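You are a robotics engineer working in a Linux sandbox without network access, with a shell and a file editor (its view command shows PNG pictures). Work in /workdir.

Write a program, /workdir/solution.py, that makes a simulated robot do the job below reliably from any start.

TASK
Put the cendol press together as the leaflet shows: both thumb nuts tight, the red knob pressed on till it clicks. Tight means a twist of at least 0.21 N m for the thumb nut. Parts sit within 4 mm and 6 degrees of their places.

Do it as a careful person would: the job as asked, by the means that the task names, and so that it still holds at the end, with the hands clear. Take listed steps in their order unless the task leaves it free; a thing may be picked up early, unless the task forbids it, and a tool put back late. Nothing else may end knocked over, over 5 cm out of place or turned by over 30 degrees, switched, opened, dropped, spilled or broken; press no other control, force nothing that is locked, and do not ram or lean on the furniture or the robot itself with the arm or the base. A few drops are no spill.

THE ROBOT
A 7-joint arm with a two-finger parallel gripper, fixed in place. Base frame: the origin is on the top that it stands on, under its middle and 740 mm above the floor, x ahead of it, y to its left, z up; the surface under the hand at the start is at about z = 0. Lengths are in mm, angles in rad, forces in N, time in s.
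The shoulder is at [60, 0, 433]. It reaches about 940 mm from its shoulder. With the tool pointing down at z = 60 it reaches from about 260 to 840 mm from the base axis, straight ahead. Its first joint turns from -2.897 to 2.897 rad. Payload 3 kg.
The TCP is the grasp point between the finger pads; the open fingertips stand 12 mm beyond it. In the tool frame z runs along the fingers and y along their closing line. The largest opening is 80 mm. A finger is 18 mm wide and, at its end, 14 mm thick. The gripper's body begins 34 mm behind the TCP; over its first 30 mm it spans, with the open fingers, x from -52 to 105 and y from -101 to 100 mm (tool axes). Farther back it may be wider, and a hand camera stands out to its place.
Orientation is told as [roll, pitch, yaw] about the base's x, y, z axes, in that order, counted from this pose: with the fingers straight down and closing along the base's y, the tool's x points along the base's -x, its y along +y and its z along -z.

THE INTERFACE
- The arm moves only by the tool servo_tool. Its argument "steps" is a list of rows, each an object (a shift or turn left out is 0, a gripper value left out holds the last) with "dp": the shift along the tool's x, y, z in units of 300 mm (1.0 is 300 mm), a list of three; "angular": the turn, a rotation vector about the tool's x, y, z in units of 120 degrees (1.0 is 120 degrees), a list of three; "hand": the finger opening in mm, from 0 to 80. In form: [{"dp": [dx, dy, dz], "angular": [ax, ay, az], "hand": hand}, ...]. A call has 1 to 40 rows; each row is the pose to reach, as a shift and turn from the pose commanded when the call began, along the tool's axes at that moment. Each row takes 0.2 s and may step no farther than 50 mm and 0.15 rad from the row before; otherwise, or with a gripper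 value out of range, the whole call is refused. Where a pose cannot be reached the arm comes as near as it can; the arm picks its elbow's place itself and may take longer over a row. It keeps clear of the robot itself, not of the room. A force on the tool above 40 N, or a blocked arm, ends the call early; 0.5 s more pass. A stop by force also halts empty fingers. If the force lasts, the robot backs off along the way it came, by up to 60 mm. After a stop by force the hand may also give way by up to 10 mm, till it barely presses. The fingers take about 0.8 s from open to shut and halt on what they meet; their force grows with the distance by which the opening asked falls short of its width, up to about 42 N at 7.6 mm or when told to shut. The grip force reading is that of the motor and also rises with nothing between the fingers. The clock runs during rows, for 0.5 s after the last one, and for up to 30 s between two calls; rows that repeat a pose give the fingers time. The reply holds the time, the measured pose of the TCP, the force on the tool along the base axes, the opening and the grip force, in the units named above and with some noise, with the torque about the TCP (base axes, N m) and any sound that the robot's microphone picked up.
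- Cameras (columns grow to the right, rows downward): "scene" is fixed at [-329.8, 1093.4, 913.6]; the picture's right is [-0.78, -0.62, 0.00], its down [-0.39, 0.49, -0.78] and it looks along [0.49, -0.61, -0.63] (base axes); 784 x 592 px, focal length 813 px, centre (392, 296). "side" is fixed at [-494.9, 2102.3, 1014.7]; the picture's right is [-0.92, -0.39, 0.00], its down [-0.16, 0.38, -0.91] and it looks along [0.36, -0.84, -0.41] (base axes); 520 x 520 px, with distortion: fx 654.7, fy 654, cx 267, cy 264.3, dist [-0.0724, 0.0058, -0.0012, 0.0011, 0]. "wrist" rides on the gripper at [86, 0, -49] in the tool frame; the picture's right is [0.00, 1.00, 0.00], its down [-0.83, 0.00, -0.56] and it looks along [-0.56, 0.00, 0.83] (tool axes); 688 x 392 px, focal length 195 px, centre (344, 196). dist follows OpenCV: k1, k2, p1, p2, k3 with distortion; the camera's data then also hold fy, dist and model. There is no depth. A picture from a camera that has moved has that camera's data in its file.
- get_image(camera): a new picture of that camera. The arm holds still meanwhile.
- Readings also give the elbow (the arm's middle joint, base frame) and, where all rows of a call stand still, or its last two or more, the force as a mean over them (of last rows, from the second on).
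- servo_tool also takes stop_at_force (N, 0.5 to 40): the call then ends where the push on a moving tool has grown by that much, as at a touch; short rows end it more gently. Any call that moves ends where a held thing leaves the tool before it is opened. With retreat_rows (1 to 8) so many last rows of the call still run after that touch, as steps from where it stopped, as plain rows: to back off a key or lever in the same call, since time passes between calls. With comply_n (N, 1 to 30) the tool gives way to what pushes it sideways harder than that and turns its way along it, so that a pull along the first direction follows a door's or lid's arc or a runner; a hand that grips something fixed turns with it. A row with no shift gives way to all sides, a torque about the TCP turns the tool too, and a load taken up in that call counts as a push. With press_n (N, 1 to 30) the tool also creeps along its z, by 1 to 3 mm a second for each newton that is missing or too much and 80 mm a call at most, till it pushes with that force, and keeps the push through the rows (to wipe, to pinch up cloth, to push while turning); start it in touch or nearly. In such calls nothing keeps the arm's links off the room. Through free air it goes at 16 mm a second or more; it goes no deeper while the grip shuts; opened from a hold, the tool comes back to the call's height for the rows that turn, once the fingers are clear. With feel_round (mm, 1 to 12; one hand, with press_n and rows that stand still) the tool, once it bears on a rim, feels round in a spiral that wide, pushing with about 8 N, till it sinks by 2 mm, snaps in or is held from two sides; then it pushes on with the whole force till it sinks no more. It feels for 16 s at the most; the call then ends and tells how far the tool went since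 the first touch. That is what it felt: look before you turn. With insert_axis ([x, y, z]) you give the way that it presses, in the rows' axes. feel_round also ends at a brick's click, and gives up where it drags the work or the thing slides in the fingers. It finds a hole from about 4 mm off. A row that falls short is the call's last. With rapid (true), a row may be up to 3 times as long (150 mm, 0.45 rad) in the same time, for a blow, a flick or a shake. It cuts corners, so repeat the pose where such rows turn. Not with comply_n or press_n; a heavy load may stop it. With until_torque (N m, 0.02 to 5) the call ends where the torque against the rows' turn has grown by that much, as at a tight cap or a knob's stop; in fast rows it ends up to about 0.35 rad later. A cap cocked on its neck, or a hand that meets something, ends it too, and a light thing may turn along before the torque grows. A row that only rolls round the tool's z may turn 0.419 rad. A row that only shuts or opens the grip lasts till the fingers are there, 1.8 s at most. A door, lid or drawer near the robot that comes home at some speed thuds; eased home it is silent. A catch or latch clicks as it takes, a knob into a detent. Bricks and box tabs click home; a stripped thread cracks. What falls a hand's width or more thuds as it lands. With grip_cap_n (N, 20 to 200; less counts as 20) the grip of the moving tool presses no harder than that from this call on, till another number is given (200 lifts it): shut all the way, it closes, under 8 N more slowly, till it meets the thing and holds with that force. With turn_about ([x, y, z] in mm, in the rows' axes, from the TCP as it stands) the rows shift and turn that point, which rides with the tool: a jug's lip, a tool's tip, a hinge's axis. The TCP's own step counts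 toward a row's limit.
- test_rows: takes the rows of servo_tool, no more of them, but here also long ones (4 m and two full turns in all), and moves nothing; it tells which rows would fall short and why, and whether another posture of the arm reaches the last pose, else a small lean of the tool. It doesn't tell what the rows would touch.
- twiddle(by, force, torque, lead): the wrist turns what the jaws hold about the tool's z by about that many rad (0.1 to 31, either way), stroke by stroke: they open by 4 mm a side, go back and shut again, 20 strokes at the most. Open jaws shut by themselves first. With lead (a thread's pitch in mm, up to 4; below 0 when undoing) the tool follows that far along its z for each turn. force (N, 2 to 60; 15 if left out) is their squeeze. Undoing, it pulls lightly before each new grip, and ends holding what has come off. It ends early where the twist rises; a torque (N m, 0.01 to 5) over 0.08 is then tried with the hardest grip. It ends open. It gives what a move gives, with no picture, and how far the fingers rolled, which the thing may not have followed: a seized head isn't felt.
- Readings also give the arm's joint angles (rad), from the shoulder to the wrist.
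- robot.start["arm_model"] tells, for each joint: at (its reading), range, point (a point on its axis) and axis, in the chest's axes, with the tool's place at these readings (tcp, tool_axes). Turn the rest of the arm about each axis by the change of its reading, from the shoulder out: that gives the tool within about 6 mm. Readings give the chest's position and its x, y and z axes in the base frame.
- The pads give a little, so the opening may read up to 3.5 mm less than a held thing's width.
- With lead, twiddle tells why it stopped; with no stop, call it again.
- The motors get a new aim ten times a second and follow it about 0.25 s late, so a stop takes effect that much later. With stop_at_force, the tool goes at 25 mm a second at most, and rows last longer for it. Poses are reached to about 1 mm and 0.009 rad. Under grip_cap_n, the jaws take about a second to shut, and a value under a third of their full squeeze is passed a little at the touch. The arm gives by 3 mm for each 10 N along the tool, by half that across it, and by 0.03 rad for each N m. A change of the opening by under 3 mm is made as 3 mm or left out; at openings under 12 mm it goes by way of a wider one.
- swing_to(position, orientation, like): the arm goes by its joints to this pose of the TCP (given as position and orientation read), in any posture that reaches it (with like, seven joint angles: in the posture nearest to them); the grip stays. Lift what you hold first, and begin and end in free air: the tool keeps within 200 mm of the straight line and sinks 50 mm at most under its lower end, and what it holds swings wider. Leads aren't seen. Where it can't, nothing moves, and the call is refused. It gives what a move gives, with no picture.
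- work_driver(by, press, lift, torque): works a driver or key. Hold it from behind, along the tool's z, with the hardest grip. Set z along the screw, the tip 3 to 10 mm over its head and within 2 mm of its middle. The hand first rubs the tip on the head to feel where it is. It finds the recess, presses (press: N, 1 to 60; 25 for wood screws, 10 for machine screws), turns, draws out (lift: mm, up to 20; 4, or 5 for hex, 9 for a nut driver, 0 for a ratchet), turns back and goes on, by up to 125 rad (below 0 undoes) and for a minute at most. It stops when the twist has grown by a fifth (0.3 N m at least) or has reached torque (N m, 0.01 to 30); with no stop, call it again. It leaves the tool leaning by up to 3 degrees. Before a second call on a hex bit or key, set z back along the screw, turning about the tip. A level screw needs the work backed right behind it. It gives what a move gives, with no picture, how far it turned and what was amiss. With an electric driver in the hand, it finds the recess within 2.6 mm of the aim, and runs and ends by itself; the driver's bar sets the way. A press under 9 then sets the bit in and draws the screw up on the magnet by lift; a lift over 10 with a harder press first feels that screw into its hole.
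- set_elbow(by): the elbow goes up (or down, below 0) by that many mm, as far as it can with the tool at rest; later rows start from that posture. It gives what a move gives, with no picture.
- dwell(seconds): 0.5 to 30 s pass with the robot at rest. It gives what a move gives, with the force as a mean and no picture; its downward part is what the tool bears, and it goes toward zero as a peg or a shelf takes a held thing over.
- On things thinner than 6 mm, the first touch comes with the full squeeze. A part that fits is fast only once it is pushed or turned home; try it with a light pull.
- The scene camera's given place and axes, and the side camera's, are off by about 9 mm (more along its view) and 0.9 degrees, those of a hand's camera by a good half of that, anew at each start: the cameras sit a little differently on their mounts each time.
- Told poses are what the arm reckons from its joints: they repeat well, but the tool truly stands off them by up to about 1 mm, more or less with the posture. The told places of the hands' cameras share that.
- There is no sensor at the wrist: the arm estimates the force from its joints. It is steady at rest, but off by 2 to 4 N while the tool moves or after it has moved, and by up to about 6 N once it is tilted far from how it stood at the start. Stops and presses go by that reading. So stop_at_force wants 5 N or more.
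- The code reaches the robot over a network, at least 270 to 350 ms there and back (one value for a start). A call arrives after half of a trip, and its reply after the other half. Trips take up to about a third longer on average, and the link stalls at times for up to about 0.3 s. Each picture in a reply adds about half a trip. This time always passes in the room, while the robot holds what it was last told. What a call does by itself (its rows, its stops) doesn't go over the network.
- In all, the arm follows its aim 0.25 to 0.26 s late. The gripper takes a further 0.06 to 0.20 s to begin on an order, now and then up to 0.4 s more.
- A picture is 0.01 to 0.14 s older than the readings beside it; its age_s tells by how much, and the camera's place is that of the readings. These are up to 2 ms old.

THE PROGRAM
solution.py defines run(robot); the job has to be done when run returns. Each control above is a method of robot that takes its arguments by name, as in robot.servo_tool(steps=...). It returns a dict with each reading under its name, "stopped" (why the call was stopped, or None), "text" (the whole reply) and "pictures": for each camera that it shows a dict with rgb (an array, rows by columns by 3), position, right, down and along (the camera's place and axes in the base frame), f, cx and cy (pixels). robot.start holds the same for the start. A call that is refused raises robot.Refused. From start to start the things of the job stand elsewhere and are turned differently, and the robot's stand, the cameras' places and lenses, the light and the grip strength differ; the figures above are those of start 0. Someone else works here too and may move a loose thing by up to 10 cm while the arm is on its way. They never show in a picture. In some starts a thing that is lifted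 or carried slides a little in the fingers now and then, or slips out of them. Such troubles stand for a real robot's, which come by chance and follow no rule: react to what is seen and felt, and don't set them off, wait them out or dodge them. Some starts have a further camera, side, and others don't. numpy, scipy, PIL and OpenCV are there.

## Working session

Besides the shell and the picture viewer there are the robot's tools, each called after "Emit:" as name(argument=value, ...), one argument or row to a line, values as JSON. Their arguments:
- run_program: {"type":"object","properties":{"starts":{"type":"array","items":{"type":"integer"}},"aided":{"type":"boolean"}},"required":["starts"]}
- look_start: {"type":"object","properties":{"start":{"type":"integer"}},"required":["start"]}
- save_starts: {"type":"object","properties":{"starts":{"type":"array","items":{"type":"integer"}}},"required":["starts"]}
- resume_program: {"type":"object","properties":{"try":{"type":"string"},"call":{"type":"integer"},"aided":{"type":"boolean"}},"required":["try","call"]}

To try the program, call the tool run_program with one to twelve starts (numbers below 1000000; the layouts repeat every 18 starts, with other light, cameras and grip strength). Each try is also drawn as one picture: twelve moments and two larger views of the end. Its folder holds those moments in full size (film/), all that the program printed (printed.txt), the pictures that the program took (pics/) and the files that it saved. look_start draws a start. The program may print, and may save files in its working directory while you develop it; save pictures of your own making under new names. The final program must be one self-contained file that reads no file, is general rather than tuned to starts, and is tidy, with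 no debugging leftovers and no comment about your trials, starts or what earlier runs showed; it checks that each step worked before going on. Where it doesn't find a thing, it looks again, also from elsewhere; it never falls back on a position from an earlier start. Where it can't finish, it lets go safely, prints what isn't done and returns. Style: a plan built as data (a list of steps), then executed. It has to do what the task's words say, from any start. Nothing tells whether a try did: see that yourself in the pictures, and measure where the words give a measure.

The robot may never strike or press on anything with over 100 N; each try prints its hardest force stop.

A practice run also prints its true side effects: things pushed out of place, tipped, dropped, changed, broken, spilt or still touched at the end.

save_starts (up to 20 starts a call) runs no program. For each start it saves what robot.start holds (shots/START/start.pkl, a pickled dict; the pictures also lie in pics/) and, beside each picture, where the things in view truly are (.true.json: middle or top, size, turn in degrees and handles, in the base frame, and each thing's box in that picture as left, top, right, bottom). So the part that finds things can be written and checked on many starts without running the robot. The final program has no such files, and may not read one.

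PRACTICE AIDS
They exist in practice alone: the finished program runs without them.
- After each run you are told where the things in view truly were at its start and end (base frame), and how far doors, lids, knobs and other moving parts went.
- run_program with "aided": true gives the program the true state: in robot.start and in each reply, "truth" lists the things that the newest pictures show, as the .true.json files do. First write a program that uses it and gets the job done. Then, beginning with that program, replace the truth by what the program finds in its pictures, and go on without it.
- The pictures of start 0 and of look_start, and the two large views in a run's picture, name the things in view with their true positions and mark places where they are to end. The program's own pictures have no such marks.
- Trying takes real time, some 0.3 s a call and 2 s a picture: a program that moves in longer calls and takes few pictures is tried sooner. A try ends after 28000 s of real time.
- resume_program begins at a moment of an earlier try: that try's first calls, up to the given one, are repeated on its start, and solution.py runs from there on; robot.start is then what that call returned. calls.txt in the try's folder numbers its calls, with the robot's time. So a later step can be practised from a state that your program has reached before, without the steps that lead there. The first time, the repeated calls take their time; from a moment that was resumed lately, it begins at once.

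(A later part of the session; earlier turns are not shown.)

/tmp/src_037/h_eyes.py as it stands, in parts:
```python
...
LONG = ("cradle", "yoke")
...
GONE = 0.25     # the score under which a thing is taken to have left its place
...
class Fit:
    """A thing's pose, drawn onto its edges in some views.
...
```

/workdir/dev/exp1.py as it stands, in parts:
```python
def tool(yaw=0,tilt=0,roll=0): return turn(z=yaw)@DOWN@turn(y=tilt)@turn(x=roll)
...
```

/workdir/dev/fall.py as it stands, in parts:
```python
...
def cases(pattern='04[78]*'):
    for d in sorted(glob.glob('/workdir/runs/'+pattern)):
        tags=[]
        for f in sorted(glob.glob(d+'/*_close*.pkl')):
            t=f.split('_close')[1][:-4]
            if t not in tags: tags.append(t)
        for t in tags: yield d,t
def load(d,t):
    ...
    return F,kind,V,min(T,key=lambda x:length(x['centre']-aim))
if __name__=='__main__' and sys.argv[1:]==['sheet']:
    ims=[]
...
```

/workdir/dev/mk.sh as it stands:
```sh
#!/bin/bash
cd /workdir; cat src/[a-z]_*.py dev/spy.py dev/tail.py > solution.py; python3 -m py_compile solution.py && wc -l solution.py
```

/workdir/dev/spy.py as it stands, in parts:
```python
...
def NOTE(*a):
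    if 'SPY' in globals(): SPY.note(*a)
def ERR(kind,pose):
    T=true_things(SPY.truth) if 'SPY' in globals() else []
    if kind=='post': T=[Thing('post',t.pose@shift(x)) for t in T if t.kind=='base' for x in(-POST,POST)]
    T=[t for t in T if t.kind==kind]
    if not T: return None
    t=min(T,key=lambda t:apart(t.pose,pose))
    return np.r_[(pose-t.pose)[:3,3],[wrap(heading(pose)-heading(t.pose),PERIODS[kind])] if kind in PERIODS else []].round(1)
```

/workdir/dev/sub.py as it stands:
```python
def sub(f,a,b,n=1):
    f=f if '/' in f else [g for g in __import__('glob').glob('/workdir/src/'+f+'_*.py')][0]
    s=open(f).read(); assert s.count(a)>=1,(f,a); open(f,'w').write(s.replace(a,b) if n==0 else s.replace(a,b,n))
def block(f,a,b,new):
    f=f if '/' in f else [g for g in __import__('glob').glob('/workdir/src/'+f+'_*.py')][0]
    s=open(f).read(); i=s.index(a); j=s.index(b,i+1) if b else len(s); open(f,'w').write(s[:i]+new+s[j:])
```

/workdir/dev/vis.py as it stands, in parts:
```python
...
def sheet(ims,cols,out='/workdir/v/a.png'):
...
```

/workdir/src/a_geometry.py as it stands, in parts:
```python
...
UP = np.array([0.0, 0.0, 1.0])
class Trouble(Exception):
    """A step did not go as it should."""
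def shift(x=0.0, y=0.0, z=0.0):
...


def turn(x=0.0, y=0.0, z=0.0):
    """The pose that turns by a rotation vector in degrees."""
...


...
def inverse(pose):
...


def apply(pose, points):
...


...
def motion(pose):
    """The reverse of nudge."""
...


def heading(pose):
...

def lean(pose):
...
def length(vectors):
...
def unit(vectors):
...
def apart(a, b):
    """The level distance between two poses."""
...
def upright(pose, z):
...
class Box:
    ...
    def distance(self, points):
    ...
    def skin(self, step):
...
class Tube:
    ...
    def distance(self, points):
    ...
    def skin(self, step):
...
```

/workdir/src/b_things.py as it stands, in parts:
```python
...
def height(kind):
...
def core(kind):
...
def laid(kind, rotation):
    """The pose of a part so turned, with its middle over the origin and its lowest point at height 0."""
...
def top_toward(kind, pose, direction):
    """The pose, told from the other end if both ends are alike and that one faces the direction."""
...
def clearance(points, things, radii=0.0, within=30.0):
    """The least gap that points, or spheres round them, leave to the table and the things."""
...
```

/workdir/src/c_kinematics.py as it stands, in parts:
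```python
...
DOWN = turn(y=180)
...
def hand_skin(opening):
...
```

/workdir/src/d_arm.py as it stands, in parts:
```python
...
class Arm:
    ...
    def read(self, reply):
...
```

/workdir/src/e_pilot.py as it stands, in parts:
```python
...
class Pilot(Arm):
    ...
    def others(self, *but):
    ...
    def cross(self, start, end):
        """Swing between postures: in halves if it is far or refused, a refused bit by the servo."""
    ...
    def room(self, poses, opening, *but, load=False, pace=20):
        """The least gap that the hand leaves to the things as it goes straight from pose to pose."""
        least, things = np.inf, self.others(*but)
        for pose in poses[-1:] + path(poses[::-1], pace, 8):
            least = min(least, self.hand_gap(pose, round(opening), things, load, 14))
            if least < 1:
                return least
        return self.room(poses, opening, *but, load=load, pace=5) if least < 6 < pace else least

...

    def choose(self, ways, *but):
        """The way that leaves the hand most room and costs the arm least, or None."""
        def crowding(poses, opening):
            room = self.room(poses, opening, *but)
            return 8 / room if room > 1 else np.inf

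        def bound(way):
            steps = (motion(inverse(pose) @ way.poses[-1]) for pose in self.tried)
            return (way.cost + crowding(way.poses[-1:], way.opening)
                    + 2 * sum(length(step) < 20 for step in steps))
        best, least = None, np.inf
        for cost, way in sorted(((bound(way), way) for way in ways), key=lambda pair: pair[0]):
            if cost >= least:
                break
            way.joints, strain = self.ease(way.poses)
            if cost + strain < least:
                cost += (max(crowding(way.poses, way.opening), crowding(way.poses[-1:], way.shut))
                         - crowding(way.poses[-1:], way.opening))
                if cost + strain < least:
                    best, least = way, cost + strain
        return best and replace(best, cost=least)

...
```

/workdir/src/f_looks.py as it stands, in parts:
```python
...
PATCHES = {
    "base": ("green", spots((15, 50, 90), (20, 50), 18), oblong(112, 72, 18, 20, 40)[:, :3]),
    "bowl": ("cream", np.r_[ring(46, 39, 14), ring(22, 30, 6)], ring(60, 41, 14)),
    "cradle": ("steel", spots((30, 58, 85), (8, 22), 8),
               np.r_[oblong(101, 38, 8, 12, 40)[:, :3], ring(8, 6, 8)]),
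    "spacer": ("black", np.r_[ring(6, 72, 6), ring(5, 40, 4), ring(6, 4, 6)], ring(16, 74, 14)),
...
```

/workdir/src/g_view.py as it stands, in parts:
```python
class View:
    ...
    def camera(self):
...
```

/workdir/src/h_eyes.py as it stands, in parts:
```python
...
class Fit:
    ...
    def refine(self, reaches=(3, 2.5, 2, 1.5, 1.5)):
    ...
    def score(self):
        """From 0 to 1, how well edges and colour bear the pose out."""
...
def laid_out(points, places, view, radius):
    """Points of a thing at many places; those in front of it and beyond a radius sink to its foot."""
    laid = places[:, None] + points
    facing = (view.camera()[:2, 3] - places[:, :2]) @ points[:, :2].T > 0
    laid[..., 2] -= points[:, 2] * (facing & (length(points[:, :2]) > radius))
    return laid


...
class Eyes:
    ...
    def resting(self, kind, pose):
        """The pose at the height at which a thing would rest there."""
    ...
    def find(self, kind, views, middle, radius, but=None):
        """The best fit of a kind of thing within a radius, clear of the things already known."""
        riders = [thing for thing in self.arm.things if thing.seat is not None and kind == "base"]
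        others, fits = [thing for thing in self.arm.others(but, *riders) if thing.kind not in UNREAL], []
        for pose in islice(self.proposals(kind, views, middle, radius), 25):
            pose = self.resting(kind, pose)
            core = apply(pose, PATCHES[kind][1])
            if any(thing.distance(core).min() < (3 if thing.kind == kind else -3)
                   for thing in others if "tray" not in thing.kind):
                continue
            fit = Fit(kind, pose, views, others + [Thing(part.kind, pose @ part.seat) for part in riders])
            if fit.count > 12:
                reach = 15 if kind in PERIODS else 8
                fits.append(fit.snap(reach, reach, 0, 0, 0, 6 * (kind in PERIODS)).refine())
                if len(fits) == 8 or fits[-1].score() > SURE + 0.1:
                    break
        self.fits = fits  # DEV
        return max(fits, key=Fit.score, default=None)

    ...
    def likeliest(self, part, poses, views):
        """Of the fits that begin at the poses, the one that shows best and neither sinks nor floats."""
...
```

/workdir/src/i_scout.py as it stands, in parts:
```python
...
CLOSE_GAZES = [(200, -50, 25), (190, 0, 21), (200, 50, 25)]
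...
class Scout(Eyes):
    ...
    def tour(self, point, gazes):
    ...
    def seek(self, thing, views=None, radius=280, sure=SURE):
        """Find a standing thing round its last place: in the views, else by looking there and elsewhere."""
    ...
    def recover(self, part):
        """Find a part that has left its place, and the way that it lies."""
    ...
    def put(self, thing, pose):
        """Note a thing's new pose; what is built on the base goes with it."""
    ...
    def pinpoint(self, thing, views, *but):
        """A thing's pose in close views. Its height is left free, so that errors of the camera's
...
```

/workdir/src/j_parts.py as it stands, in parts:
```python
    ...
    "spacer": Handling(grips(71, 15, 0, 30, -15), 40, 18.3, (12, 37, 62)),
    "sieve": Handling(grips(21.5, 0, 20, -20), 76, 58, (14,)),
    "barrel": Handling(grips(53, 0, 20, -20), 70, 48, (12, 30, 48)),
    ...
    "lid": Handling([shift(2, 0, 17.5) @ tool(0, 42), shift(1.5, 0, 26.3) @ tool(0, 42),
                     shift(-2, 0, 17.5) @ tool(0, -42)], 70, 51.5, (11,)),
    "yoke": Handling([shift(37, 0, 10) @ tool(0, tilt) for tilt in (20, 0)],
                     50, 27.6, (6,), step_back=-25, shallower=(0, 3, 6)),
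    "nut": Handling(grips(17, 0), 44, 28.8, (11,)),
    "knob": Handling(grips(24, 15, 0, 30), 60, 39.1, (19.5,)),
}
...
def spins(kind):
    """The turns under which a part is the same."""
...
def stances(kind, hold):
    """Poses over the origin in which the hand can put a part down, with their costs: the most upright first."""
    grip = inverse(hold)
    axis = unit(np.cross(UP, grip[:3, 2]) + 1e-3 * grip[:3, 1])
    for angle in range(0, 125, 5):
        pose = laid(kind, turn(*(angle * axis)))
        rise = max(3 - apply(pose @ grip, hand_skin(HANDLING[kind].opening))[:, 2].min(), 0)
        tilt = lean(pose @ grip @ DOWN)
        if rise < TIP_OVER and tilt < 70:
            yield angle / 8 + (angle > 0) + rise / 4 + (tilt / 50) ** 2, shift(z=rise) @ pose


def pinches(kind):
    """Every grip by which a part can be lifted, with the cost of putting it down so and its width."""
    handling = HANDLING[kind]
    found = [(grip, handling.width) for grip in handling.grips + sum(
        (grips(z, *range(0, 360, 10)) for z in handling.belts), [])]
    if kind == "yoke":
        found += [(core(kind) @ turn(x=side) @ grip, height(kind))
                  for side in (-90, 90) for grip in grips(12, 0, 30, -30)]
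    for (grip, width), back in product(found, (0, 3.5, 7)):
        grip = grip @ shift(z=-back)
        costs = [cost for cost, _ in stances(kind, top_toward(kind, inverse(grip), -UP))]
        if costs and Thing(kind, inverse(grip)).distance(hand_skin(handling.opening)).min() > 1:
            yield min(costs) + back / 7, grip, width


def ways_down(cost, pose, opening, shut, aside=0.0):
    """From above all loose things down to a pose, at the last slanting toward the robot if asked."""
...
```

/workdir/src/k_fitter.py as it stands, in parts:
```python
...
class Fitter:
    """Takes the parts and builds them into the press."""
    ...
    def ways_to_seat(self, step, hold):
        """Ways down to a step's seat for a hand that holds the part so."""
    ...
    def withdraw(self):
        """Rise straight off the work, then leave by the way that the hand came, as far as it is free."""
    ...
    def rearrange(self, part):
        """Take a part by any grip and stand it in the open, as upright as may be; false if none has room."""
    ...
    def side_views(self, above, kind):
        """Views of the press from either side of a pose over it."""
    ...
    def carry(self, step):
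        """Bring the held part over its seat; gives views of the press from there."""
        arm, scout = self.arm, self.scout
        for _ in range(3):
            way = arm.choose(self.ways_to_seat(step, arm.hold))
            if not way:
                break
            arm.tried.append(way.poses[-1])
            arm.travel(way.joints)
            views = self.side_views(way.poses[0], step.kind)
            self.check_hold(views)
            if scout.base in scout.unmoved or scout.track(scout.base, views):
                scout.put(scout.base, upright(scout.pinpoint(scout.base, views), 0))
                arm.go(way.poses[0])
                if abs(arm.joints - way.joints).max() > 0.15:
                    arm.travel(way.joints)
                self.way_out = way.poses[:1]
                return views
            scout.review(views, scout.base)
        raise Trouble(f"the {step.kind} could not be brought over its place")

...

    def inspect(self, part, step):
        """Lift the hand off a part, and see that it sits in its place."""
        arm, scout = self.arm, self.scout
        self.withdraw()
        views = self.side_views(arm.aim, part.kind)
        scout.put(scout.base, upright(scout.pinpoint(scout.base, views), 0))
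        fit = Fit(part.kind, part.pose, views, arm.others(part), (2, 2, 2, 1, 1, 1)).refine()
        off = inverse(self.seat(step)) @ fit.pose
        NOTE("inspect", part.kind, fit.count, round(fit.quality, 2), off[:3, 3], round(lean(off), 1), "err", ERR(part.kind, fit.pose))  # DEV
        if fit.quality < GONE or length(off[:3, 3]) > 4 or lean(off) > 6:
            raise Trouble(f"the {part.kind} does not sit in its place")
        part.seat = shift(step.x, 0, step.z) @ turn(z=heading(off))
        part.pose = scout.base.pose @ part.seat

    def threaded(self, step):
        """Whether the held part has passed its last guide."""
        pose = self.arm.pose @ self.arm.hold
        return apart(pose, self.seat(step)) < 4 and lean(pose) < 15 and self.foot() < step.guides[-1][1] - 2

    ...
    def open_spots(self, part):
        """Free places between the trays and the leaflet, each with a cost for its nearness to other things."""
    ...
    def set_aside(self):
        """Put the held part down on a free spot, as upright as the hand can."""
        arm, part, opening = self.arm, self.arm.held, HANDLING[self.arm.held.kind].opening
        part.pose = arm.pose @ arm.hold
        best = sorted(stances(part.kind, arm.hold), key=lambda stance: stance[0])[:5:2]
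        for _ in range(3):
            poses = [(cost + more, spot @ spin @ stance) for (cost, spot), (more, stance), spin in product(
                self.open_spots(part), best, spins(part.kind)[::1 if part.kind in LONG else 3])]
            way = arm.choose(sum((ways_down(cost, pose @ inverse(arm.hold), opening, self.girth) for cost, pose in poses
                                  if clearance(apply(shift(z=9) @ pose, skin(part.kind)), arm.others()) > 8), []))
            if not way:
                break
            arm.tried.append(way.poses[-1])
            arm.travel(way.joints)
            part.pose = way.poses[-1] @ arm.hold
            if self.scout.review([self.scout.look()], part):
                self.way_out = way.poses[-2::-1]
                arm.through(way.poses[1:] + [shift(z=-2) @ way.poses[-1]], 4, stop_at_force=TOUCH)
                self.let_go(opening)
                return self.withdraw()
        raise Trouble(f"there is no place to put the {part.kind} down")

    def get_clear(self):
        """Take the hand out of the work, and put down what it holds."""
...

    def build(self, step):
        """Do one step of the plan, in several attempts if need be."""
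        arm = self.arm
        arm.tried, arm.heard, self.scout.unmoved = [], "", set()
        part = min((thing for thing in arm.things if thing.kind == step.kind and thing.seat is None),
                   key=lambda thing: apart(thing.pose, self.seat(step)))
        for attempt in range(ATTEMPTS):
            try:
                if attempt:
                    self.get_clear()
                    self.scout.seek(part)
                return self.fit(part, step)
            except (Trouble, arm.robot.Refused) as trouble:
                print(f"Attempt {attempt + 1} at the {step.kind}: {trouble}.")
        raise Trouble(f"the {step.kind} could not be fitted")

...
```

```bash
cd /workdir && cat dev/plantest.py dev/vis.py dev/tr.sh dev/l.sh dev/n.sh dev/two.sh dev/env.py; ls shots | head -30
```

```text
exec(open('/workdir/dev/vis.py').read())
fitted=pickle.load(open('/workdir/dev/fitted.pkl','rb'))
for s in map(int,sys.argv[1:]):
    class R: start=pickle.load(open(f'/workdir/shots/{s}/start.pkl','rb'))
    F=Fitter(R); arm=F.arm; arm.things+=[Thing(k,p) for k,p in fitted[s]]; F.scout.base=one(arm.things,'base'); arm.things.append(Thing('fence',one(arm.things,'leaflet').pose@shift(y=97)))
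    L=one(arm.things,'leaflet').pose; arm.things.append(Thing('fence',L@turn(z=-90)@shift(y=(inverse(L)@one(arm.things,'ribbed tray').pose)[0,3]+290)))
    out=[]; t0=time.time()
    def route(j):
        arm.joints=arm.aloft(arm.joints)
        try:
            r=arm.clear_route(arm.aloft(j)); g=min(arm.gap(q) for a,b in zip(r,r[1:]) for q in np.linspace(a,b,20))
            if g<15: out.append(f'gap{g:.0f}')
        except Trouble: out.append('NOROUTE')
        arm.joints=j
    for st in PLAN:
        part=min((t for t in arm.things if t.kind==st.kind and t.seat is None),key=lambda t:apart(t.pose,F.seat(st)))
        w=F.way_to_grip(part,st)
        if not w and st.kind=='yoke':
            got=[]; F.approach=lambda p,w:got.append(w)
            try: F.draw_out(part); h=inverse(one(arm.things,'ribbed tray').pose)@got[0].poses[-1]; out.append(f'HOOK x{h[0,3]:.0f} r{arm.room(got[0].poses,got[0].opening):.1f}')
            except Trouble: out.append('NOHOOK')
            part.pose=one(arm.things,'ribbed tray').pose@shift(0,-9,19); w=F.way_to_grip(part,st)
        if w:
            hold=inverse(w.poses[-1])@part.pose; r=arm.room(w.poses,w.opening,part); e=servoed(w.joints[None],w.poses)[1][0]
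            p=arm.choose(F.ways_to_seat(st,hold),part); r2=arm.room(p.poses,p.opening,part); route(w.joints); arm.width=HANDLING[st.kind].width; arm.held,arm.hold=part,hold; route(p.joints); arm.held=None; arm.joints=posture_near(shift(z=40)@p.poses[-1],p.joints) if p.poses[0][2,3]<p.poses[1][2,3]+40 else p.joints
            out.append(f'{st.kind[:3]} {r:.0f}/{r2:.0f}'+''.join(f' {n}{e:.0f}'+'F'*int(abs(x.joints[4])>1.3) for n,x in(('e',w),('s',p)) for e in servoed(x.joints[None],x.poses)[1] if e>2.5))
        else: out.append(st.kind+' NONE')
        part.seat=shift(st.x,0,st.z); part.pose=F.seat(st)
    print(s,'|'.join(out),f'{time.time()-t0:.0f}s',flush=True)
exec(open('/workdir/dev/env.py').read())
from PIL import Image,ImageDraw
class FakeArm:
    held=None; hold=None; width=80
    others=Pilot.others
def loadpic(f):
    p=pickle.load(open(f,'rb'))
    if p['rgb'].ndim<3: p['rgb']=cv2.imdecode(p['rgb'],1)
    return p
def rundir(s): return sorted(glob.glob(f'/workdir/runs/02[123]_start{s}'))[-1]
def reading_pose(r):
    class R: start=r
    return Arm(R).pose
def alltruth(pics):
    th={}
    for p in pics:
        for t in p['truth']: th[(t['name'],round(t['centre'][0]/25+.3),round(t['centre'][1]/25+.3)) if t['name'] in('spacer','thumb nut') else t['name']]=t
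    out=[]
    for t in true_things(th.values()):
        if not any(o.kind==t.kind and apart(o.pose,t.pose)<5 for o in out): out.append(t)
    return out
def overlay(view,items,scale=3,crop=None,miss=True):
    """items: (Outline,pose)"""
    im=Image.fromarray(np.clip(view.rgb*1.25,0,255).astype('u1')).resize((688*scale,392*scale),Image.BICUBIC); d=ImageDraw.Draw(im); P=[]
    for o,pose in items:
        if not len(o.points): continue
        px,n=o.project(pose); P.append(px)
        for p in (px+.5)*scale: d.rectangle([p[0]-1,p[1]-1,p[0]+1,p[1]+1],fill=(255,0,255))
    if crop and P:
        P=np.vstack(P); c=(P.min(0)+P.max(0))/2; im=im.crop(tuple(int(v*scale) for v in (c[0]-crop[0]/2,c[1]-crop[1]/2,c[0]+crop[0]/2,c[1]+crop[1]/2)))
    return im
def sheet(ims,cols,out='/workdir/v/a.png'):
    w=max(i.width for i in ims);h=max(i.height for i in ims)
    W=Image.new('RGB',(w*cols,h*((len(ims)+cols-1)//cols)))
    for i,im in enumerate(ims): W.paste(im,((i%cols)*w,(i//cols)*h))
    W.save(out)
def setup(s,d=None):
    fs=sorted(glob.glob((d or rundir(s))+'/*.pkl')); fs=[f for f in fs if 'scene' not in f]
    pics=[loadpic(f) for f in fs]
    class R: start=pickle.load(open(f'/workdir/shots/{s}/start.pkl','rb'))
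    arm=Pilot(R); eyes=Eyes(arm); views=[]
    for p,f in zip(pics,fs):
        arm.width=p['reading']['width']; v=View(p,eyes); v.tag=f.split('/')[-1][:-4]; v.pic=p; views.append(v)
    return arm,eyes,views,alltruth(pics)
def six(p): return np.r_[p[:3,3],np.degrees(rotation_vector(p))]

def revive(f):
    """Fitter in the state at a saved picture; gives fitter, view"""
    f=sorted(glob.glob(f))[-1]; p=loadpic(f)
    class R: start=dict(p['reading'],pictures={'wrist':p})
    F=Fitter(R); a=F.arm; s=F.scout; s.told_mount=p['told']; s.mount=p['mount']; s.grey=p['grey']
    a.things=[Thing(*t) for t in p['things']]; a.hold=p['hold']; a.held=None if p['held'] is None else a.things[p['held']]
    if len(a.things)>2: s.base=one(a.things,'base')
    v=View(p,s); v.pic=p; v.tag=f.split('/')[-1][:-4]
    return F,v
#!/bin/bash
# tr.sh rundir before [max]: the lines before each trouble
grep -vE ' picture|## track' runs/$1/log.txt | grep -m${3:-9} -B${2:-4} -E '^>> (Trying|Attempt|Stopping|The hand)' | sed 's/ M\[[^]]*\]//; s/{.stop_at_force.: \([0-9]*\)}/s\1/; s/force was asked.*//; s/{.mean force.:[^]]*\]//; s/{.grip_cap_n.: 200}//; s/  */ /g; s/\[ /[/g; s/ \]/]/g; s/\b0\././g; s/^## //' | cut -c1-${W:-200}
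#!/bin/bash
# l.sh rundir from count
grep -vE ' picture|## track' runs/$1/log.txt | grep -m1 -A${3:-20} -E "$2" | sed 's/ M\[[^]]*\]//; s/{.stop_at_force.: \([0-9]*\)}/s\1/; s/force was asked.*//; s/{.mean force.:[^]]*\]//; s/{.grip_cap_n.: 200}//; s/  */ /g; s/\[ /[/g; s/ \]/]/g; s/\b0\././g; s/^## //' | cut -c1-${W:-170}
#!/bin/bash
# n.sh rundir from to [exclude]
sed -n "/${2:-.}/,/${3:-NEVER}/p" runs/$1/log.txt | grep -E '^(##|>>|REFUSED)' | grep -vE "${4:-track}" | sed 's/^## //; s/  */ /g; s/\[ /[/g; s/ \]/]/g; s/\b0\././g'
#!/bin/bash
# two.sh script args... : splits args over two processes
export OMP_NUM_THREADS=1 OPENBLAS_NUM_THREADS=1
s=$1; shift; n=$(( ($#+1)/2 )); a=("$@")
python3 $s "${a[@]:0:n}" > /tmp/1 2>&1 & python3 $s "${a[@]:n}" > /tmp/2 2>&1; wait; cat /tmp/1 /tmp/2
import glob,sys,pickle,json,time
for f in sorted(glob.glob('/workdir/src/[a-z]_*.py'))+['/workdir/dev/spy.py','/workdir/dev/tail.py','/workdir/dev/off.py']: exec(compile(open(f).read(),f,'exec'))
0
1
10
11
12
13
14
15
16
17
18
19
2
20
21
22
23
24
25
26
27
28
29
3
30
31
32
33
34
35
```

```bash
cd /workdir && cat > /tmp/e.py <<'EOF'
exec(open('/workdir/dev/sub.py').read())
sub('k','''    def build(self, step):''','''    def on_guides(self, part, step):
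        """Look for a part on its way down to its seat; true if it is there."""
        scout, seat = self.scout, self.seat(step)
        poses = [shift(z=rise) @ seat @ turn(x=1) for rise in np.arange(0, step.guides[0][1] - step.z + 5, 10)]
        views = scout.tour(shift(z=height(part.kind))[:3, 3] + seat[:3, 3], CLOSE_GAZES)
        fit = views and scout.likeliest(part, poses, views)
        if not fit or fit.score() < FAIR:
            return False
        part.pose = top_toward(part.kind, fit.pose, UP)
        if apart(part.pose, seat) < 4 and lean(part.pose) < 8:
            part.pose = upright(part.pose, part.pose[2, 3])
        return True

    def resume(self, part, step):
        """Go on after a mishap, from wherever the part now is."""
        self.get_clear()
        seat = self.seat(step)
        if not (apart(part.pose, seat) < 30 and self.on_guides(part, step)):
            self.scout.recover(part)
        if (step.finish in (Fitter.set_down, Fitter.let_slide) and lean(part.pose) < 1
                and length((part.pose - seat)[:3, 3]) < 3):
            return self.accept(part, step, part.pose)
        self.fit(part, step)

    def build(self, step):''')
sub('k','''                if attempt:
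                    self.get_clear()
                    self.scout.seek(part)
                return self.fit(part, step)
''','''                return self.resume(part, step) if attempt else self.fit(part, step)
''')
block('k','''    def inspect(self, part, step):''','''    def threaded(''','''    def accept(self, part, step, pose):
        """Count a part as built in, if it is seen to sit in its place."""
        off = inverse(self.seat(step)) @ pose
        if length(off[:3, 3]) > 4 or lean(off) > 6:
            raise Trouble(f"the {part.kind} does not sit in its place")
        part.seat = shift(step.x, 0, step.z) @ turn(z=heading(off))
        part.pose = self.scout.base.pose @ part.seat

    def inspect(self, part, step):
        """Lift the hand off a part, and see how it sits."""
        arm, scout = self.arm, self.scout
        self.withdraw()
        views = self.side_views(arm.aim, part.kind)
        scout.put(scout.base, upright(scout.pinpoint(scout.base, views), 0))
        fit = Fit(part.kind, part.pose, views, arm.others(part), (2, 2, 2, 1, 1, 1)).refine()
        NOTE("inspect", part.kind, fit.count, round(fit.quality, 2), (inverse(self.seat(step)) @ fit.pose)[:3, 3], round(lean(fit.pose), 1), "err", ERR(part.kind, fit.pose))  # DEV
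        if fit.quality < GONE:
            raise Trouble(f"the {part.kind} does not show in its place")
        self.accept(part, step, fit.pose)

''')
# smaller room allowed on request
sub('e','''    def choose(self, ways, *but):
        """The way that leaves the hand most room and costs the arm least, or None."""
        def crowding(poses, opening):
            room = self.room(poses, opening, *but)
            return 8 / room if room > 1 else np.inf
''','''    def choose(self, ways, *but, margin=1.0):
        """The way that leaves the hand most room and costs the arm least, or None."""
        def crowding(poses, opening):
            room = self.room(poses, opening, *but)
            return 8 / room if room > margin else np.inf
''')
sub('e','''            if least < 1:
                return least
''','''            if least < 0:
                return least
''')
sub('k','''            way = arm.choose(self.ways_to_seat(step, arm.hold))
''','''            way = arm.choose(self.ways_to_seat(step, arm.hold), margin=0.1)
''')
sub('g','xxxx','',1) if 0 else None
sub('h','''    laid = places[:, None] + points
    facing = (view.camera()[:2, 3] - places[:, :2]) @ points[:, :2].T > 0
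    laid[..., 2] -= points[:, 2] * (facing & (length(points[:, :2]) > radius))
    return laid
''','''    placed = places[:, None] + points
    facing = (view.camera()[:2, 3] - places[:, :2]) @ points[:, :2].T > 0
    placed[..., 2] -= points[:, 2] * (facing & (length(points[:, :2]) > radius))
    return placed
''')
sub('h','''            core = apply(pose, PATCHES[kind][1])
            if any(thing.distance(core).min()''','''            patch = apply(pose, PATCHES[kind][1])
            if any(thing.distance(patch).min()''')
EOF
python3 /tmp/e.py && dev/mk.sh && cat > dev/rearr.py <<'EOF'
exec(open('/workdir/dev/fall.py').read().split("if __name__")[0])
for n,(d,t) in enumerate(cases('048*')):
    if n%2!=int(sys.argv[1]) or (sys.argv[2:] and not re.search(sys.argv[2],t)): continue
    F,kind,V,T=load(d,t); sc=F.scout; arm=F.arm; t0=time.time()
    if T['tilt']<3: continue
    part=min((x for x in arm.things if x.kind==kind),key=lambda x:length(x.pose[:2,3]-T['centre'][:2]))
    it=iter([V['fallen'],V['close']]); sc.tour=lambda *a:next(it)
    try: sc.recover(part)
    except (Trouble,StopIteration): print(d[-2:],t,T['tilt'],'NOT FOUND'); continue
    out=f"{d[-2:]} {t} {T['tilt']} l{lean(part.pose):.0f} e{length(part.middle-T['centre']):.1f} {time.time()-t0:.0f}s"
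    for rnd in range(3):
        if lean(part.pose)<1: break
        got=[]; F.approach=lambda p,w:got.append(w); t0=time.time()
        if not F.rearrange(part): out+=f' NOGRIP {time.time()-t0:.0f}s'; break
        w=got[0]; arm.held=part; arm.hold=top_toward(kind,inverse(w.poses[-1])@part.pose,-UP); F.girth=w.shut
        out+=f' | grip tilt{lean(w.poses[-1]@DOWN):.0f} g{motion(inverse(arm.hold))[[0,1,2]].round()} a{lean(inverse(arm.hold)@DOWN):.0f} r{arm.room(w.poses,w.opening,part):.1f} c{w.cost:.1f} {time.time()-t0:.0f}s'; t0=time.time()
        arm.joints=w.joints; arm.pose=arm.aim=w.poses[0]; arm.width=w.shut
        ch=arm.choose; got=[]
        def choose(*a,**k): got.append(ch(*a,**k)); return None
        arm.choose=choose
        try: F.set_aside()
        except Trouble: pass
        del arm.choose
        if not got[0]: out+=' NOSPOT'; break
        w=got[0]; p=w.poses[-1]@arm.hold; out+=f' down lean{lean(p):.0f} tool{lean(w.poses[-1]@DOWN):.0f} low{apply(p,skin(kind))[:,2].min():.0f} c{w.cost:.1f} {time.time()-t0:.0f}s'
        arm.held=None; m=(p@core(kind))[:3,3]; base=sc.resting(kind,shift(*m)@turn(z=heading(p)))
        if lean(p)<40: part.pose=base
        else:
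            ax=unit(np.cross(UP,p[:3,2])); part.pose=base@turn(z=-heading(base))@laid(kind,turn(*(90*ax)))
    print(re.sub(' +',' ',out),flush=True)
EOF
export OMP_NUM_THREADS=1 OPENBLAS_NUM_THREADS=1; (timeout 560 python3 dev/rearr.py 0 > /tmp/f0 2>&1 & timeout 560 python3 dev/rearr.py 1 > /tmp/f1 2>&1; wait; cat /tmp/f0 /tmp/f1 | sort -k2,2)
```

```text
2059 solution.py
t2 10nut 90 l90 e2.1 22s NOGRIP 4s
10 11knob 90 l91 e0.5 28s | grip tilt23 g[ 1. 6. 22.] a70 r4.1 c7.8 2s down lean30 tool40 low4 c8.8 8s
13 11knob 86 l90 e0.4 29s | grip tilt10 g[-1. 7. 19.] a90 r7.4 c9.6 2s down lean50 tool40 low4 c10.8 6s | grip tilt10 g[-2. 3. 20.] a80 r8.7 c7.4 2s down lean45 tool35 low4 c9.6 6s | grip tilt10 g[-2. 3. 20.] a80 r8.7 c7.0 2s down lean45 tool35 low4 c9.6 5s
t2 11knob 180 l180 e0.7 25s NOGRIP 21s
t7 11knob 180 l180 e0.4 24s NOGRIP 7s
10 2spacer 76 l78 e0.8 12s | grip tilt8 g[ 0. -7. 14.] a70 r5.9 c7.8 6s down lean20 tool50 low4 c8.5 8s
13 2spacer 90 l90 e1.5 10s | grip tilt0 g[ 0. -7. 62.] a90 r2.7 c11.9 6s down lean25 tool65 low0 c8.4 6s
t2 2spacer 90 l90 e1.0 11s NOGRIP 12s
t7 2spacer 90 l90 e0.9 9s | grip tilt0 g[-0. -7. 37.] a90 r3.3 c11.9 6s down lean40 tool50 low4 c10.0 7s
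10 3spacer 101 l79 e0.8 12s | grip tilt14 g[-1. -7. 37.] a90 r4.0 c10.1 5s down lean25 tool65 low4 c9.0 8s
13 3spacer 90 l89 e1.8 11s | grip tilt1 g[ 0. -7. 12.] a90 r1.2 c16.8 11s down lean40 tool50 low0 c10.7 7s | grip tilt1 g[ 4. 6. 62.] a90 r4.0 c9.0 4s down lean20 tool70 low-0 c8.2 7s
t2 3spacer 86 l86 e0.8 12s | grip tilt44 g[-0. 5. 16.] a50 r5.3 c6.5 6s down lean25 tool25 low0 c8.1 6s
t7 3spacer 90 l90 e1.0 11s | grip tilt10 g[ 0. 7. 63.] a80 r2.0 c12.5 12s down lean25 tool55 low-0 c9.0 7s
13 4sieve 19 l17 e1.9 23s | grip tilt11 g[-1. 1. 25.] a20 r8.6 c2.1 5s down lean0 tool20 low4 c2.8 4s
t2 4sieve 19 l19 e0.8 24s | grip tilt9 g[ 0. -0. 22.] a20 r6.5 c1.7 5s down lean0 tool20 low4 c3.5 3s
t7 4sieve 19 l19 e1.4 22s | grip tilt5 g[-0. 0. 21.] a20 r7.5 c1.7 5s down lean0 tool20 low-0 c3.6 4s
t2 5barrel 17 l17 e1.3 22s | grip tilt11 g[-0. -0. 53.] a20 r14.0 c1.0 9s down lean0 tool20 low4 c2.5 4s
t7 5barrel 90 l89 e0.7 17s | grip tilt23 g[-2. -6. 13.] a80 r1.3 c12.7 3s down lean35 tool45 low0 c9.3 6s
t2 6plunger 92 l91 e2.2 25s | grip tilt21 g[ -0. 7. 122.] a70 r5.9 c5.3 3s down lean0 tool70 low4 c4.9 5s
t7 6plunger 103 l101 e2.0 18s | grip tilt31 g[-0. 0. 60.] a70 r6.5 c4.0 3s down lean0 tool70 low4 c5.4 5s
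10 7lid 20 l21 e1.5 24s | grip tilt23 g[ 1. 1. 26.] a42 r11.0 c2.2 5s down lean0 tool42 low4 c3.5 4s
10 9nut 82 l86 e1.5 23s NOGRIP 4s
13 9nut 180 l180 e1.0 21s NOGRIP 12s
t2 9nut 90 l90 e1.5 22s | grip tilt30 g[ 0. 6. 15.] a60 r2.8 c10.9 2s down lean30 tool30 low4 c10.0 8s
t7 9nut 33 l34 e0.7 20s | grip tilt34 g[-0. -0. 20.] a0 r3.8 c3.4 4s down lean0 tool0 low-0 c2.7 6s
```

```bash
cd /workdir && cat > /tmp/t.py <<'EOF'
exec(open('/workdir/dev/fall.py').read().split("if __name__")[0])
for kind in ('knob','nut'):
    seen={}
    for c,g,w in pinches(kind):
        a=np.degrees(np.arctan2(*(-g[:3,2])[[0,2]])); seen.setdefault(round(a),[]).append(round(c,1))
    print(kind,seen)
# tilt limit
for h in (14,18,22,26,30,40):
    print(h,[t for t in range(-80,81,2) if apply(shift(z=h)@tool(0,t),hand_skin(44))[:,2].min()>1][::1][0::1][:1],[t for t in range(-80,81,2) if apply(shift(z=h)@tool(0,t),hand_skin(44))[:,2].min()>1][-1:])
EOF
python3 /tmp/t.py
```

```text
knob {15: [np.float64(0.1), np.float64(0.6), np.float64(1.1)], 0: [np.float64(0.0), np.float64(0.5), np.float64(1.0), np.float64(0.0), np.float64(0.5), np.float64(1.0)], 30: [np.float64(0.4), np.float64(0.9), np.float64(1.4), np.float64(0.4), np.float64(0.9), np.float64(1.4)], 10: [np.float64(0.0), np.float64(0.5), np.float64(1.0)], 20: [np.float64(0.2), np.float64(0.7), np.float64(1.2)], 40: [np.float64(0.6), np.float64(1.1), np.float64(1.6)], 50: [np.float64(1.0), np.float64(1.5), np.float64(2.0)], 60: [np.float64(3.2), np.float64(3.7), np.float64(3.8)], 70: [np.float64(4.5), np.float64(4.7), np.float64(5.1)], 80: [np.float64(5.7), np.float64(5.9), np.float64(6.3)], 90: [np.float64(7.0), np.float64(7.1), np.float64(7.6)], 100: [np.float64(8.2), np.float64(8.6), np.float64(8.8)], 110: [np.float64(9.5), np.float64(10.0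), np.float64(10.2)], 120: [np.float64(10.8), np.float64(11.2), np.float64(11.3)], 130: [np.float64(12.0), np.float64(12.5), np.float64(12.6)], 140: [np.float64(13.2), np.float64(13.7), np.float64(13.8)], 150: [np.float64(14.5), np.float64(15.0), np.float64(15.1)], 160: [np.float64(15.8), np.float64(16.2), np.float64(16.3)], 170: [np.float64(17.0), np.float64(17.5), np.float64(17.6)], -160: [np.float64(19.0)], -150: [np.float64(16.1), np.float64(16.4), np.float64(16.9)], -140: [np.float64(14.8), np.float64(15.1), np.float64(15.6)], -130: [np.float64(13.7), np.float64(13.9), np.float64(14.4)], -120: [np.float64(12.4), np.float64(12.6), np.float64(13.1)], -110: [np.float64(11.1), np.float64(11.4), np.float64(11.9)], -100: [np.float64(9.9), np.float64(10.1), np.float64(10.6)], -90: [np.float64(8.8), np.float64(8.9), np.float64(9.4)], -80: [np.float64(7.2), np.float64(7.6), np.float64(8.1)], -70: [np.float64(5.9), np.float64(6.4), np.float64(6.9)], -60: [np.float64(4.6), np.float64(5.1), np.float64(5.6)], -50: [np.float64(3.4), np.float64(3.9), np.float64(4.4)], -40: [np.float64(2.3), np.float64(2.6), np.float64(3.1)], -30: [np.float64(0.4), np.float64(0.9), np.float64(1.4)], -20: [np.float64(0.2), np.float64(0.7), np.float64(1.2)], -10: [np.float64(0.0), np.float64(0.5), np.float64(1.0)]}
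nut {0: [np.float64(0.0), np.float64(0.5), np.float64(1.0), np.float64(1.0), np.float64(0.6), np.float64(1.0)], 10: [np.float64(1.4), np.float64(1.0), np.float64(1.0)], 20: [np.float64(3.0), np.float64(1.4), np.float64(1.2)], 30: [np.float64(3.7), np.float64(1.8), np.float64(1.6)], 40: [np.float64(4.0), np.float64(2.2), np.float64(2.0)], 50: [np.float64(4.3), np.float64(2.8), np.float64(2.7)], 60: [np.float64(5.0), np.float64(4.7), np.float64(4.6)], 70: [np.float64(5.8), np.float64(5.7), np.float64(5.7)], 80: [np.float64(6.9), np.float64(6.9), np.float64(6.8)], 90: [np.float64(8.2), np.float64(8.1), np.float64(8.0)], 100: [np.float64(9.2), np.float64(9.2), np.float64(9.2)], 110: [np.float64(10.3), np.float64(10.2), np.float64(10.5)], 120: [np.float64(11.5), np.float64(11.4), np.float64(11.8)], 130: [np.float64(12.8), np.float64(12.7), np.float64(13.0)], 140: [np.float64(14.2), np.float64(14.1), np.float64(14.2)], 150: [np.float64(15.3), np.float64(15.2), np.float64(15.5)], 160: [np.float64(16.5), np.float64(16.4), np.float64(16.8)], 170: [np.float64(17.8), np.float64(17.7), np.float64(18.0)], -150: [np.float64(17.2), np.float64(16.9), np.float64(17.0)], -140: [np.float64(15.8), np.float64(15.6), np.float64(15.7)], -130: [np.float64(14.6), np.float64(14.4), np.float64(14.6)], -120: [np.float64(13.6), np.float64(13.3), np.float64(13.3)], -110: [np.float64(12.1), np.float64(11.9), np.float64(12.0)], -100: [np.float64(10.8), np.float64(10.6), np.float64(10.7)], -90: [np.float64(9.7), np.float64(9.4), np.float64(9.6)], -80: [np.float64(8.6), np.float64(8.3), np.float64(8.6)], -70: [np.float64(7.6), np.float64(7.3), np.float64(7.4)], -60: [np.float64(6.3), np.float64(6.0), np.float64(6.1)], -50: [np.float64(5.1), np.float64(4.9), np.float64(4.9)], -40: [np.float64(4.1), np.float64(3.8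), np.float64(3.6)], -30: [np.float64(3.7), np.float64(1.8), np.float64(1.6)], -20: [np.float64(3.0), np.float64(1.4), np.float64(1.2)], -10: [np.float64(1.4), np.float64(1.0), np.float64(1.0)]}
14 [-6] [6]
18 [-34] [50]
22 [-36] [54]
26 [-38] [58]
30 [-40] [60]
40 [-44] [70]
```

```bash
cd /workdir && cat > /tmp/e.py <<'EOF'
exec(open('/workdir/dev/sub.py').read())
sub('j','''    for (grip, width), back in product(found, (0, 3.5, 7)):
        grip = grip @ shift(z=-back)
''','''    for (grip, width), back, aside in product(found, (0, 5, 9), (0, -6, 6)):
        grip = grip @ shift(aside, 0, -back)
''')
sub('j','yield min(costs) + back / 7, grip, width','yield min(costs) + back / 7 + abs(aside) / 10, grip, width')
sub('j','76, 58, (14,))','76, 58, (10, 18))')
sub('j','70, 51.5, (11,))','70, 51.5, (8, 14))')
sub('j','44, 28.8, (11,))','44, 28.8, (8, 14))')
sub('j','60, 39.1, (19.5,))','60, 39.1, (16, 23))')
sub('j','if rise < TIP_OVER and tilt < 70:','if rise < TIP_OVER and tilt < 78:')
sub('k','''            poses = [(cost + more, spot @ spin @ stance) for (cost, spot), (more, stance), spin in product(
                self.open_spots(part), best, spins(part.kind)[::1 if part.kind in LONG else 3])]
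            way = arm.choose(sum((ways_down(cost, pose @ inverse(arm.hold), opening, self.girth) for cost, pose in poses
                                  if clearance(apply(shift(z=9) @ pose, skin(part.kind)), arm.others()) > 8), []))
''','''            ways = []
            for (cost, spot), (more, stance), spin in product(
                    self.open_spots(part), best, spins(part.kind)[::1 if part.kind in LONG else 3]):
                pose = spot @ spin @ stance
                averted = max(pose[:3, 2] @ unit(pose[:3, 3] * (1, 1, 0)), 0)
                if clearance(apply(shift(z=9) @ pose, skin(part.kind)), arm.others()) > 8:
                    ways += ways_down(cost + more + 4 * averted, pose @ inverse(arm.hold), opening, self.girth)
            way = arm.choose(ways)
''')
sub('/workdir/dev/rearr.py','''        if lean(p)<40: part.pose=base
        else:
            ax=unit(np.cross(UP,p[:3,2])); part.pose=base@turn(z=-heading(base))@laid(kind,turn(*(90*ax)))''','''        L=lean(p); rest={'knob':[(29,0),(72,55),(130,90),(999,180)],'nut':[(35,0),(75,40),(120,90),(999,180)],'spacer':[(14,0),(999,90)],'barrel':[(37,0),(999,90)],'plunger':[(20,0),(999,101)]}.get(kind,[(50,0),(999,180)])
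        L=next(b for a,b in rest if L<a)
        if L==0: part.pose=base
        else:
            ax=unit(np.cross(UP,p[:3,2])); part.pose=base@turn(z=-heading(base))@laid(kind,turn(*(L*ax)))''')
sub('/workdir/dev/rearr.py','''    it=iter([V['fallen'],V['close']]); sc.tour=lambda *a:next(it)
    try: sc.recover(part)
''','''    it=iter([V['fallen'],V['close']]); sc.tour=lambda *a:next(it); cf=f'{d}/{t}.pose'
    try:
        if glob.glob(cf): part.pose=pickle.load(open(cf,'rb'))
        else: sc.recover(part); pickle.dump(part.pose,open(cf,'wb'))
''')
sub('/workdir/dev/rearr.py','range(3)','range(4)')
EOF
python3 /tmp/e.py && dev/mk.sh; export OMP_NUM_THREADS=1 OPENBLAS_NUM_THREADS=1; (timeout 1500 python3 dev/rearr.py 0 'nut|knob|spacer|barrel' > /tmp/f0 2>&1 & timeout 1500 python3 dev/rearr.py 1 'nut|knob|spacer|barrel' > /tmp/f1 2>&1; wait; cat /tmp/f0 /tmp/f1 | sort -k2,2 | sed 's/grip tilt/T/g; s/down lean/L/g; s/\. / /g; s/\.\]/]/g')
```

```text
2063 solution.py
Still running in the background as job /tmp/bash_jobs.1000/aaf04e535563 (pid 2453).
```

```bash
cat /tmp/bash_jobs.1000/aaf04e535563/stdout
```

```text
2063 solution.py
t2 10nut 90 l90 e2.1 21s | T31 g[ 1 8 18] a60 r1.2 c18.5 11s L25 tool35 low0 c9.1 5s
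10 11knob 90 l91 e0.5 22s | T23 g[ 1 8 26] a70 r5.9 c7.4 9s L30 tool40 low4 c8.5 5s | T15 g[ 0 -0 23] a40 r7.0 c2.1 10s L0 tool40 low4 c4.9 6s
13 11knob 86 l90 e0.4 27s | T10 g[-2 9 23] a90 r9.4 c9.2 8s L50 tool40 low4 c10.3 5s | T5 g[-0 0 23] a50 r8.0 c2.5 11s L0 tool50 low4 c4.7 5s
t2 11knob 180 l180 e0.7 21s | T60 g[ 1 -5 6] a120 r1.5 c20.4 57s L85 tool35 low4 c15.6 4s | T42 g[11 2 24] a50 r5.7 c8.5 17s L15 tool35 low4 c5.9 4s
t7 11knob 180 l180 e0.4 22s | T50 g[-2 -2 6] a130 r1.5 c22.4 19s L95 tool35 low0 c17.7 5s | T11 g[ 8 4 14] a100 r3.5 c12.0 9s L55 tool45 low-0 c11.4 4s | T6 g[ 4 10 15] a60 r6.0 c9.4 8s L35 tool25 low-0 c9.1 6s | T24 g[10 4 26] a40 r2.2 c6.8 9s L0 tool40 low-0 c3.2 5s
10 2spacer 76 l78 e0.8 9s | T2 g[-0 -1 31] a80 r4.7 c7.6 14s L20 tool60 low4 c8.1 6s | T50 g[10 -0 40] a40 r4.5 c4.7 13s L0 tool40 low4 c3.2 7s
13 2spacer 90 l90 e1.5 10s | T40 g[ 0 11 13] a50 r2.3 c9.5 17s L20 tool30 low0 c8.1 7s | T30 g[ 9 5 61] a60 r5.0 c5.8 12s L0 tool60 low-0 c4.2 7s
t2 2spacer 90 l90 e1.0 10s NOGRIP 37s
t7 2spacer 90 l90 e0.9 8s | T40 g[ 0 11 63] a50 r4.0 c5.2 13s L0 tool50 low-0 c4.4 6s
10 3spacer 101 l79 e0.8 11s | T23 g[ -2 -10 33] a80 r6.7 c9.2 14s L25 tool55 low4 c8.2 7s | T50 g[10 2 65] a40 r4.9 c4.8 14s L0 tool40 low4 c3.2 7s
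13 3spacer 90 l89 e1.8 9s | T51 g[ 0 10 65] a40 r2.0 c6.8 25s L0 tool40 low-0 c3.6 5s
t2 3spacer 86 l86 e0.8 11s | T34 g[-0 11 36] a60 r6.2 c5.5 14s L0 tool60 low-0 c5.7 5s
t7 3spacer 90 l90 e1.0 11s | T40 g[ 0 11 63] a50 r1.8 c7.7 34s L0 tool50 low-0 c4.4 7s
t2 5barrel 17 l17 e1.3 20s | T11 g[-0 -0 53] a20 r14.0 c1.0 24s L0 tool20 low4 c2.5 4s
t7 5barrel 90 l89 e0.7 17s | T36 g[ -4 -10 11] a60 r3.7 c8.2 10s L20 tool40 low0 c7.7 5s
10 9nut 82 l86 e1.5 19s NOGRIP 23s
13 9nut 180 l180 e1.0 18s | T20 g[ 3 2 -0] a160 r1.8 c23.8 33s L110 tool50 low0 c19.7 5s | T10 g[ 4 -7 1] a100 r5.0 c14.2 8s L70 tool30 low0 c13.4 7s | T1 g[ 3 -2 18] a40 r7.2 c3.4 15s L0 tool40 low0 c5.0 6s
t2 9nut 90 l90 e1.5 22s | T20 g[ 0 8 17] a70 r5.6 c8.9 12s L20 tool50 low-0 c8.9 5s
t7 9nut 33 l34 e0.7 20s | T34 g[ 3 5 17] a0 r5.2 c3.2 22s L0 tool0 low-0 c3.3 7s
```

```bash
cd /workdir && cat > /tmp/t.py <<'EOF'
exec(open('/workdir/dev/fall.py').read().split("if __name__")[0])
ims=[]
for d,t in (('/workdir/runs/048_start2','2spacer'),('/workdir/runs/048_start10','9nut'),('/workdir/runs/048_start13','9nut'),('/workdir/runs/048_start7','11knob')):
    F,kind,V,T=load(d,t); arm=F.arm
    part=min((x for x in arm.things if x.kind==kind),key=lambda x:length(x.pose[:2,3]-T['centre'][:2])); part.pose=pickle.load(open(f'{d}/{t}.pose','rb'))
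    tr=min((x for x in arm.things if 'tray' in x.kind),key=lambda x:apart(x.pose,part.pose)); l=inverse(tr.pose)@part.pose
    print(t,part.middle,(l@core(kind))[:3,3],l[:3,2],[(o.kind,round(o.distance(apply(part.pose,skin(kind))).min())) for o in arm.others(part) if o.distance(apply(part.pose,skin(kind))).min()<29])
    ims.append(Image.fromarray(V['close'][1].pic['rgb']).crop((150,0,550,300)))
sheet(ims,2)
EOF
python3 /tmp/t.py
```

```text
2spacer [ 264.04 -246.94   13.42] [-104.72   71.43   13.43] [ 0. -1.  0.] [('base', 28), ('ribbed tray', 0), ('cradle', 25)]
9nut [307.85 137.24  19.01] [-29.15  22.18  19.01] [ 0.92 -0.38  0.07] [('ribbed tray', 1), ('cradle', -1)]
9nut [317.17  83.6   12.24] [-11.26  38.48  12.24] [-0.  0. -1.] [('ribbed tray', 0), ('cradle', 15), ('nut', 26)]
11knob [501.07 133.68  20.17] [-89.16  18.7   20.18] [-0.  0. -1.] [('blue tray', 1), ('bowl', -3)]
```

View /workdir/v/a.png

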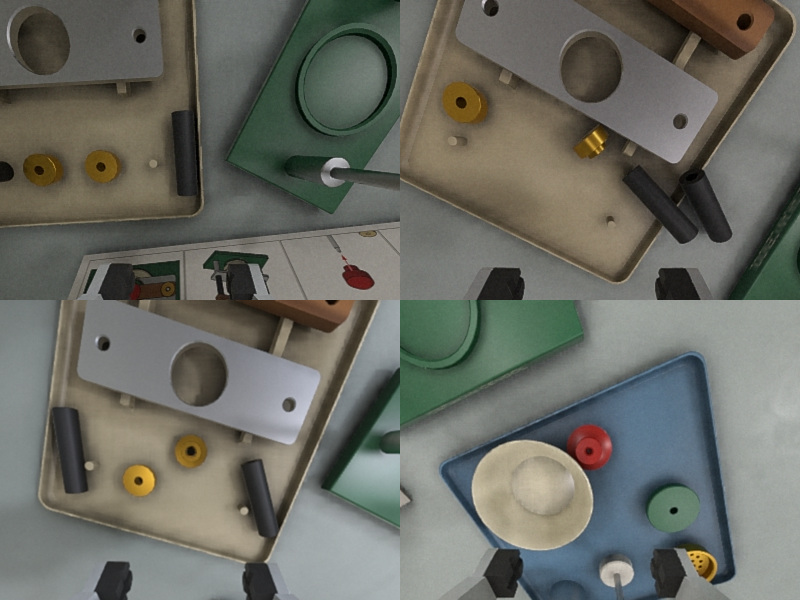

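Emit:
run_program(
  starts=[11],
  aided=true,
)

```text
start 11: the program ran to its end; ended at 3271 s after 1481 calls; force stops 0; side effects: none; picture: runs/049_start11/film.png
truly, at the start (base frame, mm): press base middle [293.0, 179.0, 89.0], turned -169.0 degrees; enamel bowl middle [334.0, 360.0, 24.0], turned 0.0 degrees; spacer middle [320.0, -177.0, 41.0], turned 143.0 degrees; spacer middle [319.0, -130.0, 41.0], turned 66.0 degrees; cradle plate middle [263.0, -90.0, 23.0], turned -90.0 degrees; yoke bar middle [190.0, -90.0, 25.0], turned -90.0 degrees; sieve cup middle [217.0, 530.0, 15.0], turned -90.0 degrees; barrel middle [377.0, 530.0, 34.0], turned -90.0 degrees; plunger middle [290.0, 488.0, 78.0], turned 168.0 degrees; barrel lid middle [218.0, 448.0, 12.0], turned -90.0 degrees; thumb nut middle [360.0, -62.0, 12.0], turned -90.0 degrees; thumb nut middle [360.0, -118.0, 12.0], turned -90.0 degrees; palm knob middle [218.0, 366.0, 20.0], turned -90.0 degrees; cendol press leaflet middle [553.0, 200.0, 133.0], turned -88.0 degrees; draining tray middle [293.0, 448.0, 7.0], turned -90.0 degrees
truly, at the end (base frame, mm): press base middle [293.0, 179.0, 89.0], turned -169.0 degrees; enamel bowl middle [293.0, 179.0, 38.0], turned -61.0 degrees; spacer middle [368.0, 193.0, 115.0], turned 152.0 degrees; spacer middle [219.0, 164.0, 115.0], turned 159.0 degrees; cradle plate middle [293.0, 179.0, 74.0], turned 11.0 degrees; yoke bar middle [293.0, 179.0, 158.0], turned 10.0 degrees; sieve cup middle [293.0, 179.0, 82.0], turned 166.0 degrees; barrel middle [294.0, 179.0, 112.0], turned -99.0 degrees; plunger middle [293.0, 179.0, 156.0], turned 128.0 degrees; barrel lid middle [294.0, 179.0, 144.0], turned -103.0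 degrees; thumb nut middle [218.0, 165.0, 172.0], turned 154.0 degrees; thumb nut middle [368.0, 193.0, 172.0], turned -46.0 degrees; palm knob middle [293.0, 179.0, 238.0], turned -99.0 degrees; cendol press leaflet middle [553.0, 200.0, 133.0], turned -88.0 degrees; ribbed tray middle [285.0, -90.0, 10.0], turned -90.0 degrees; draining tray middle [293.0, 448.0, 7.0], turned -90.0 degrees
Attempt 1 at the yoke: the hand did not get to the yoke.
Attempt 2 at the yoke: the hand did not get to the yoke.
The press is assembled.
```

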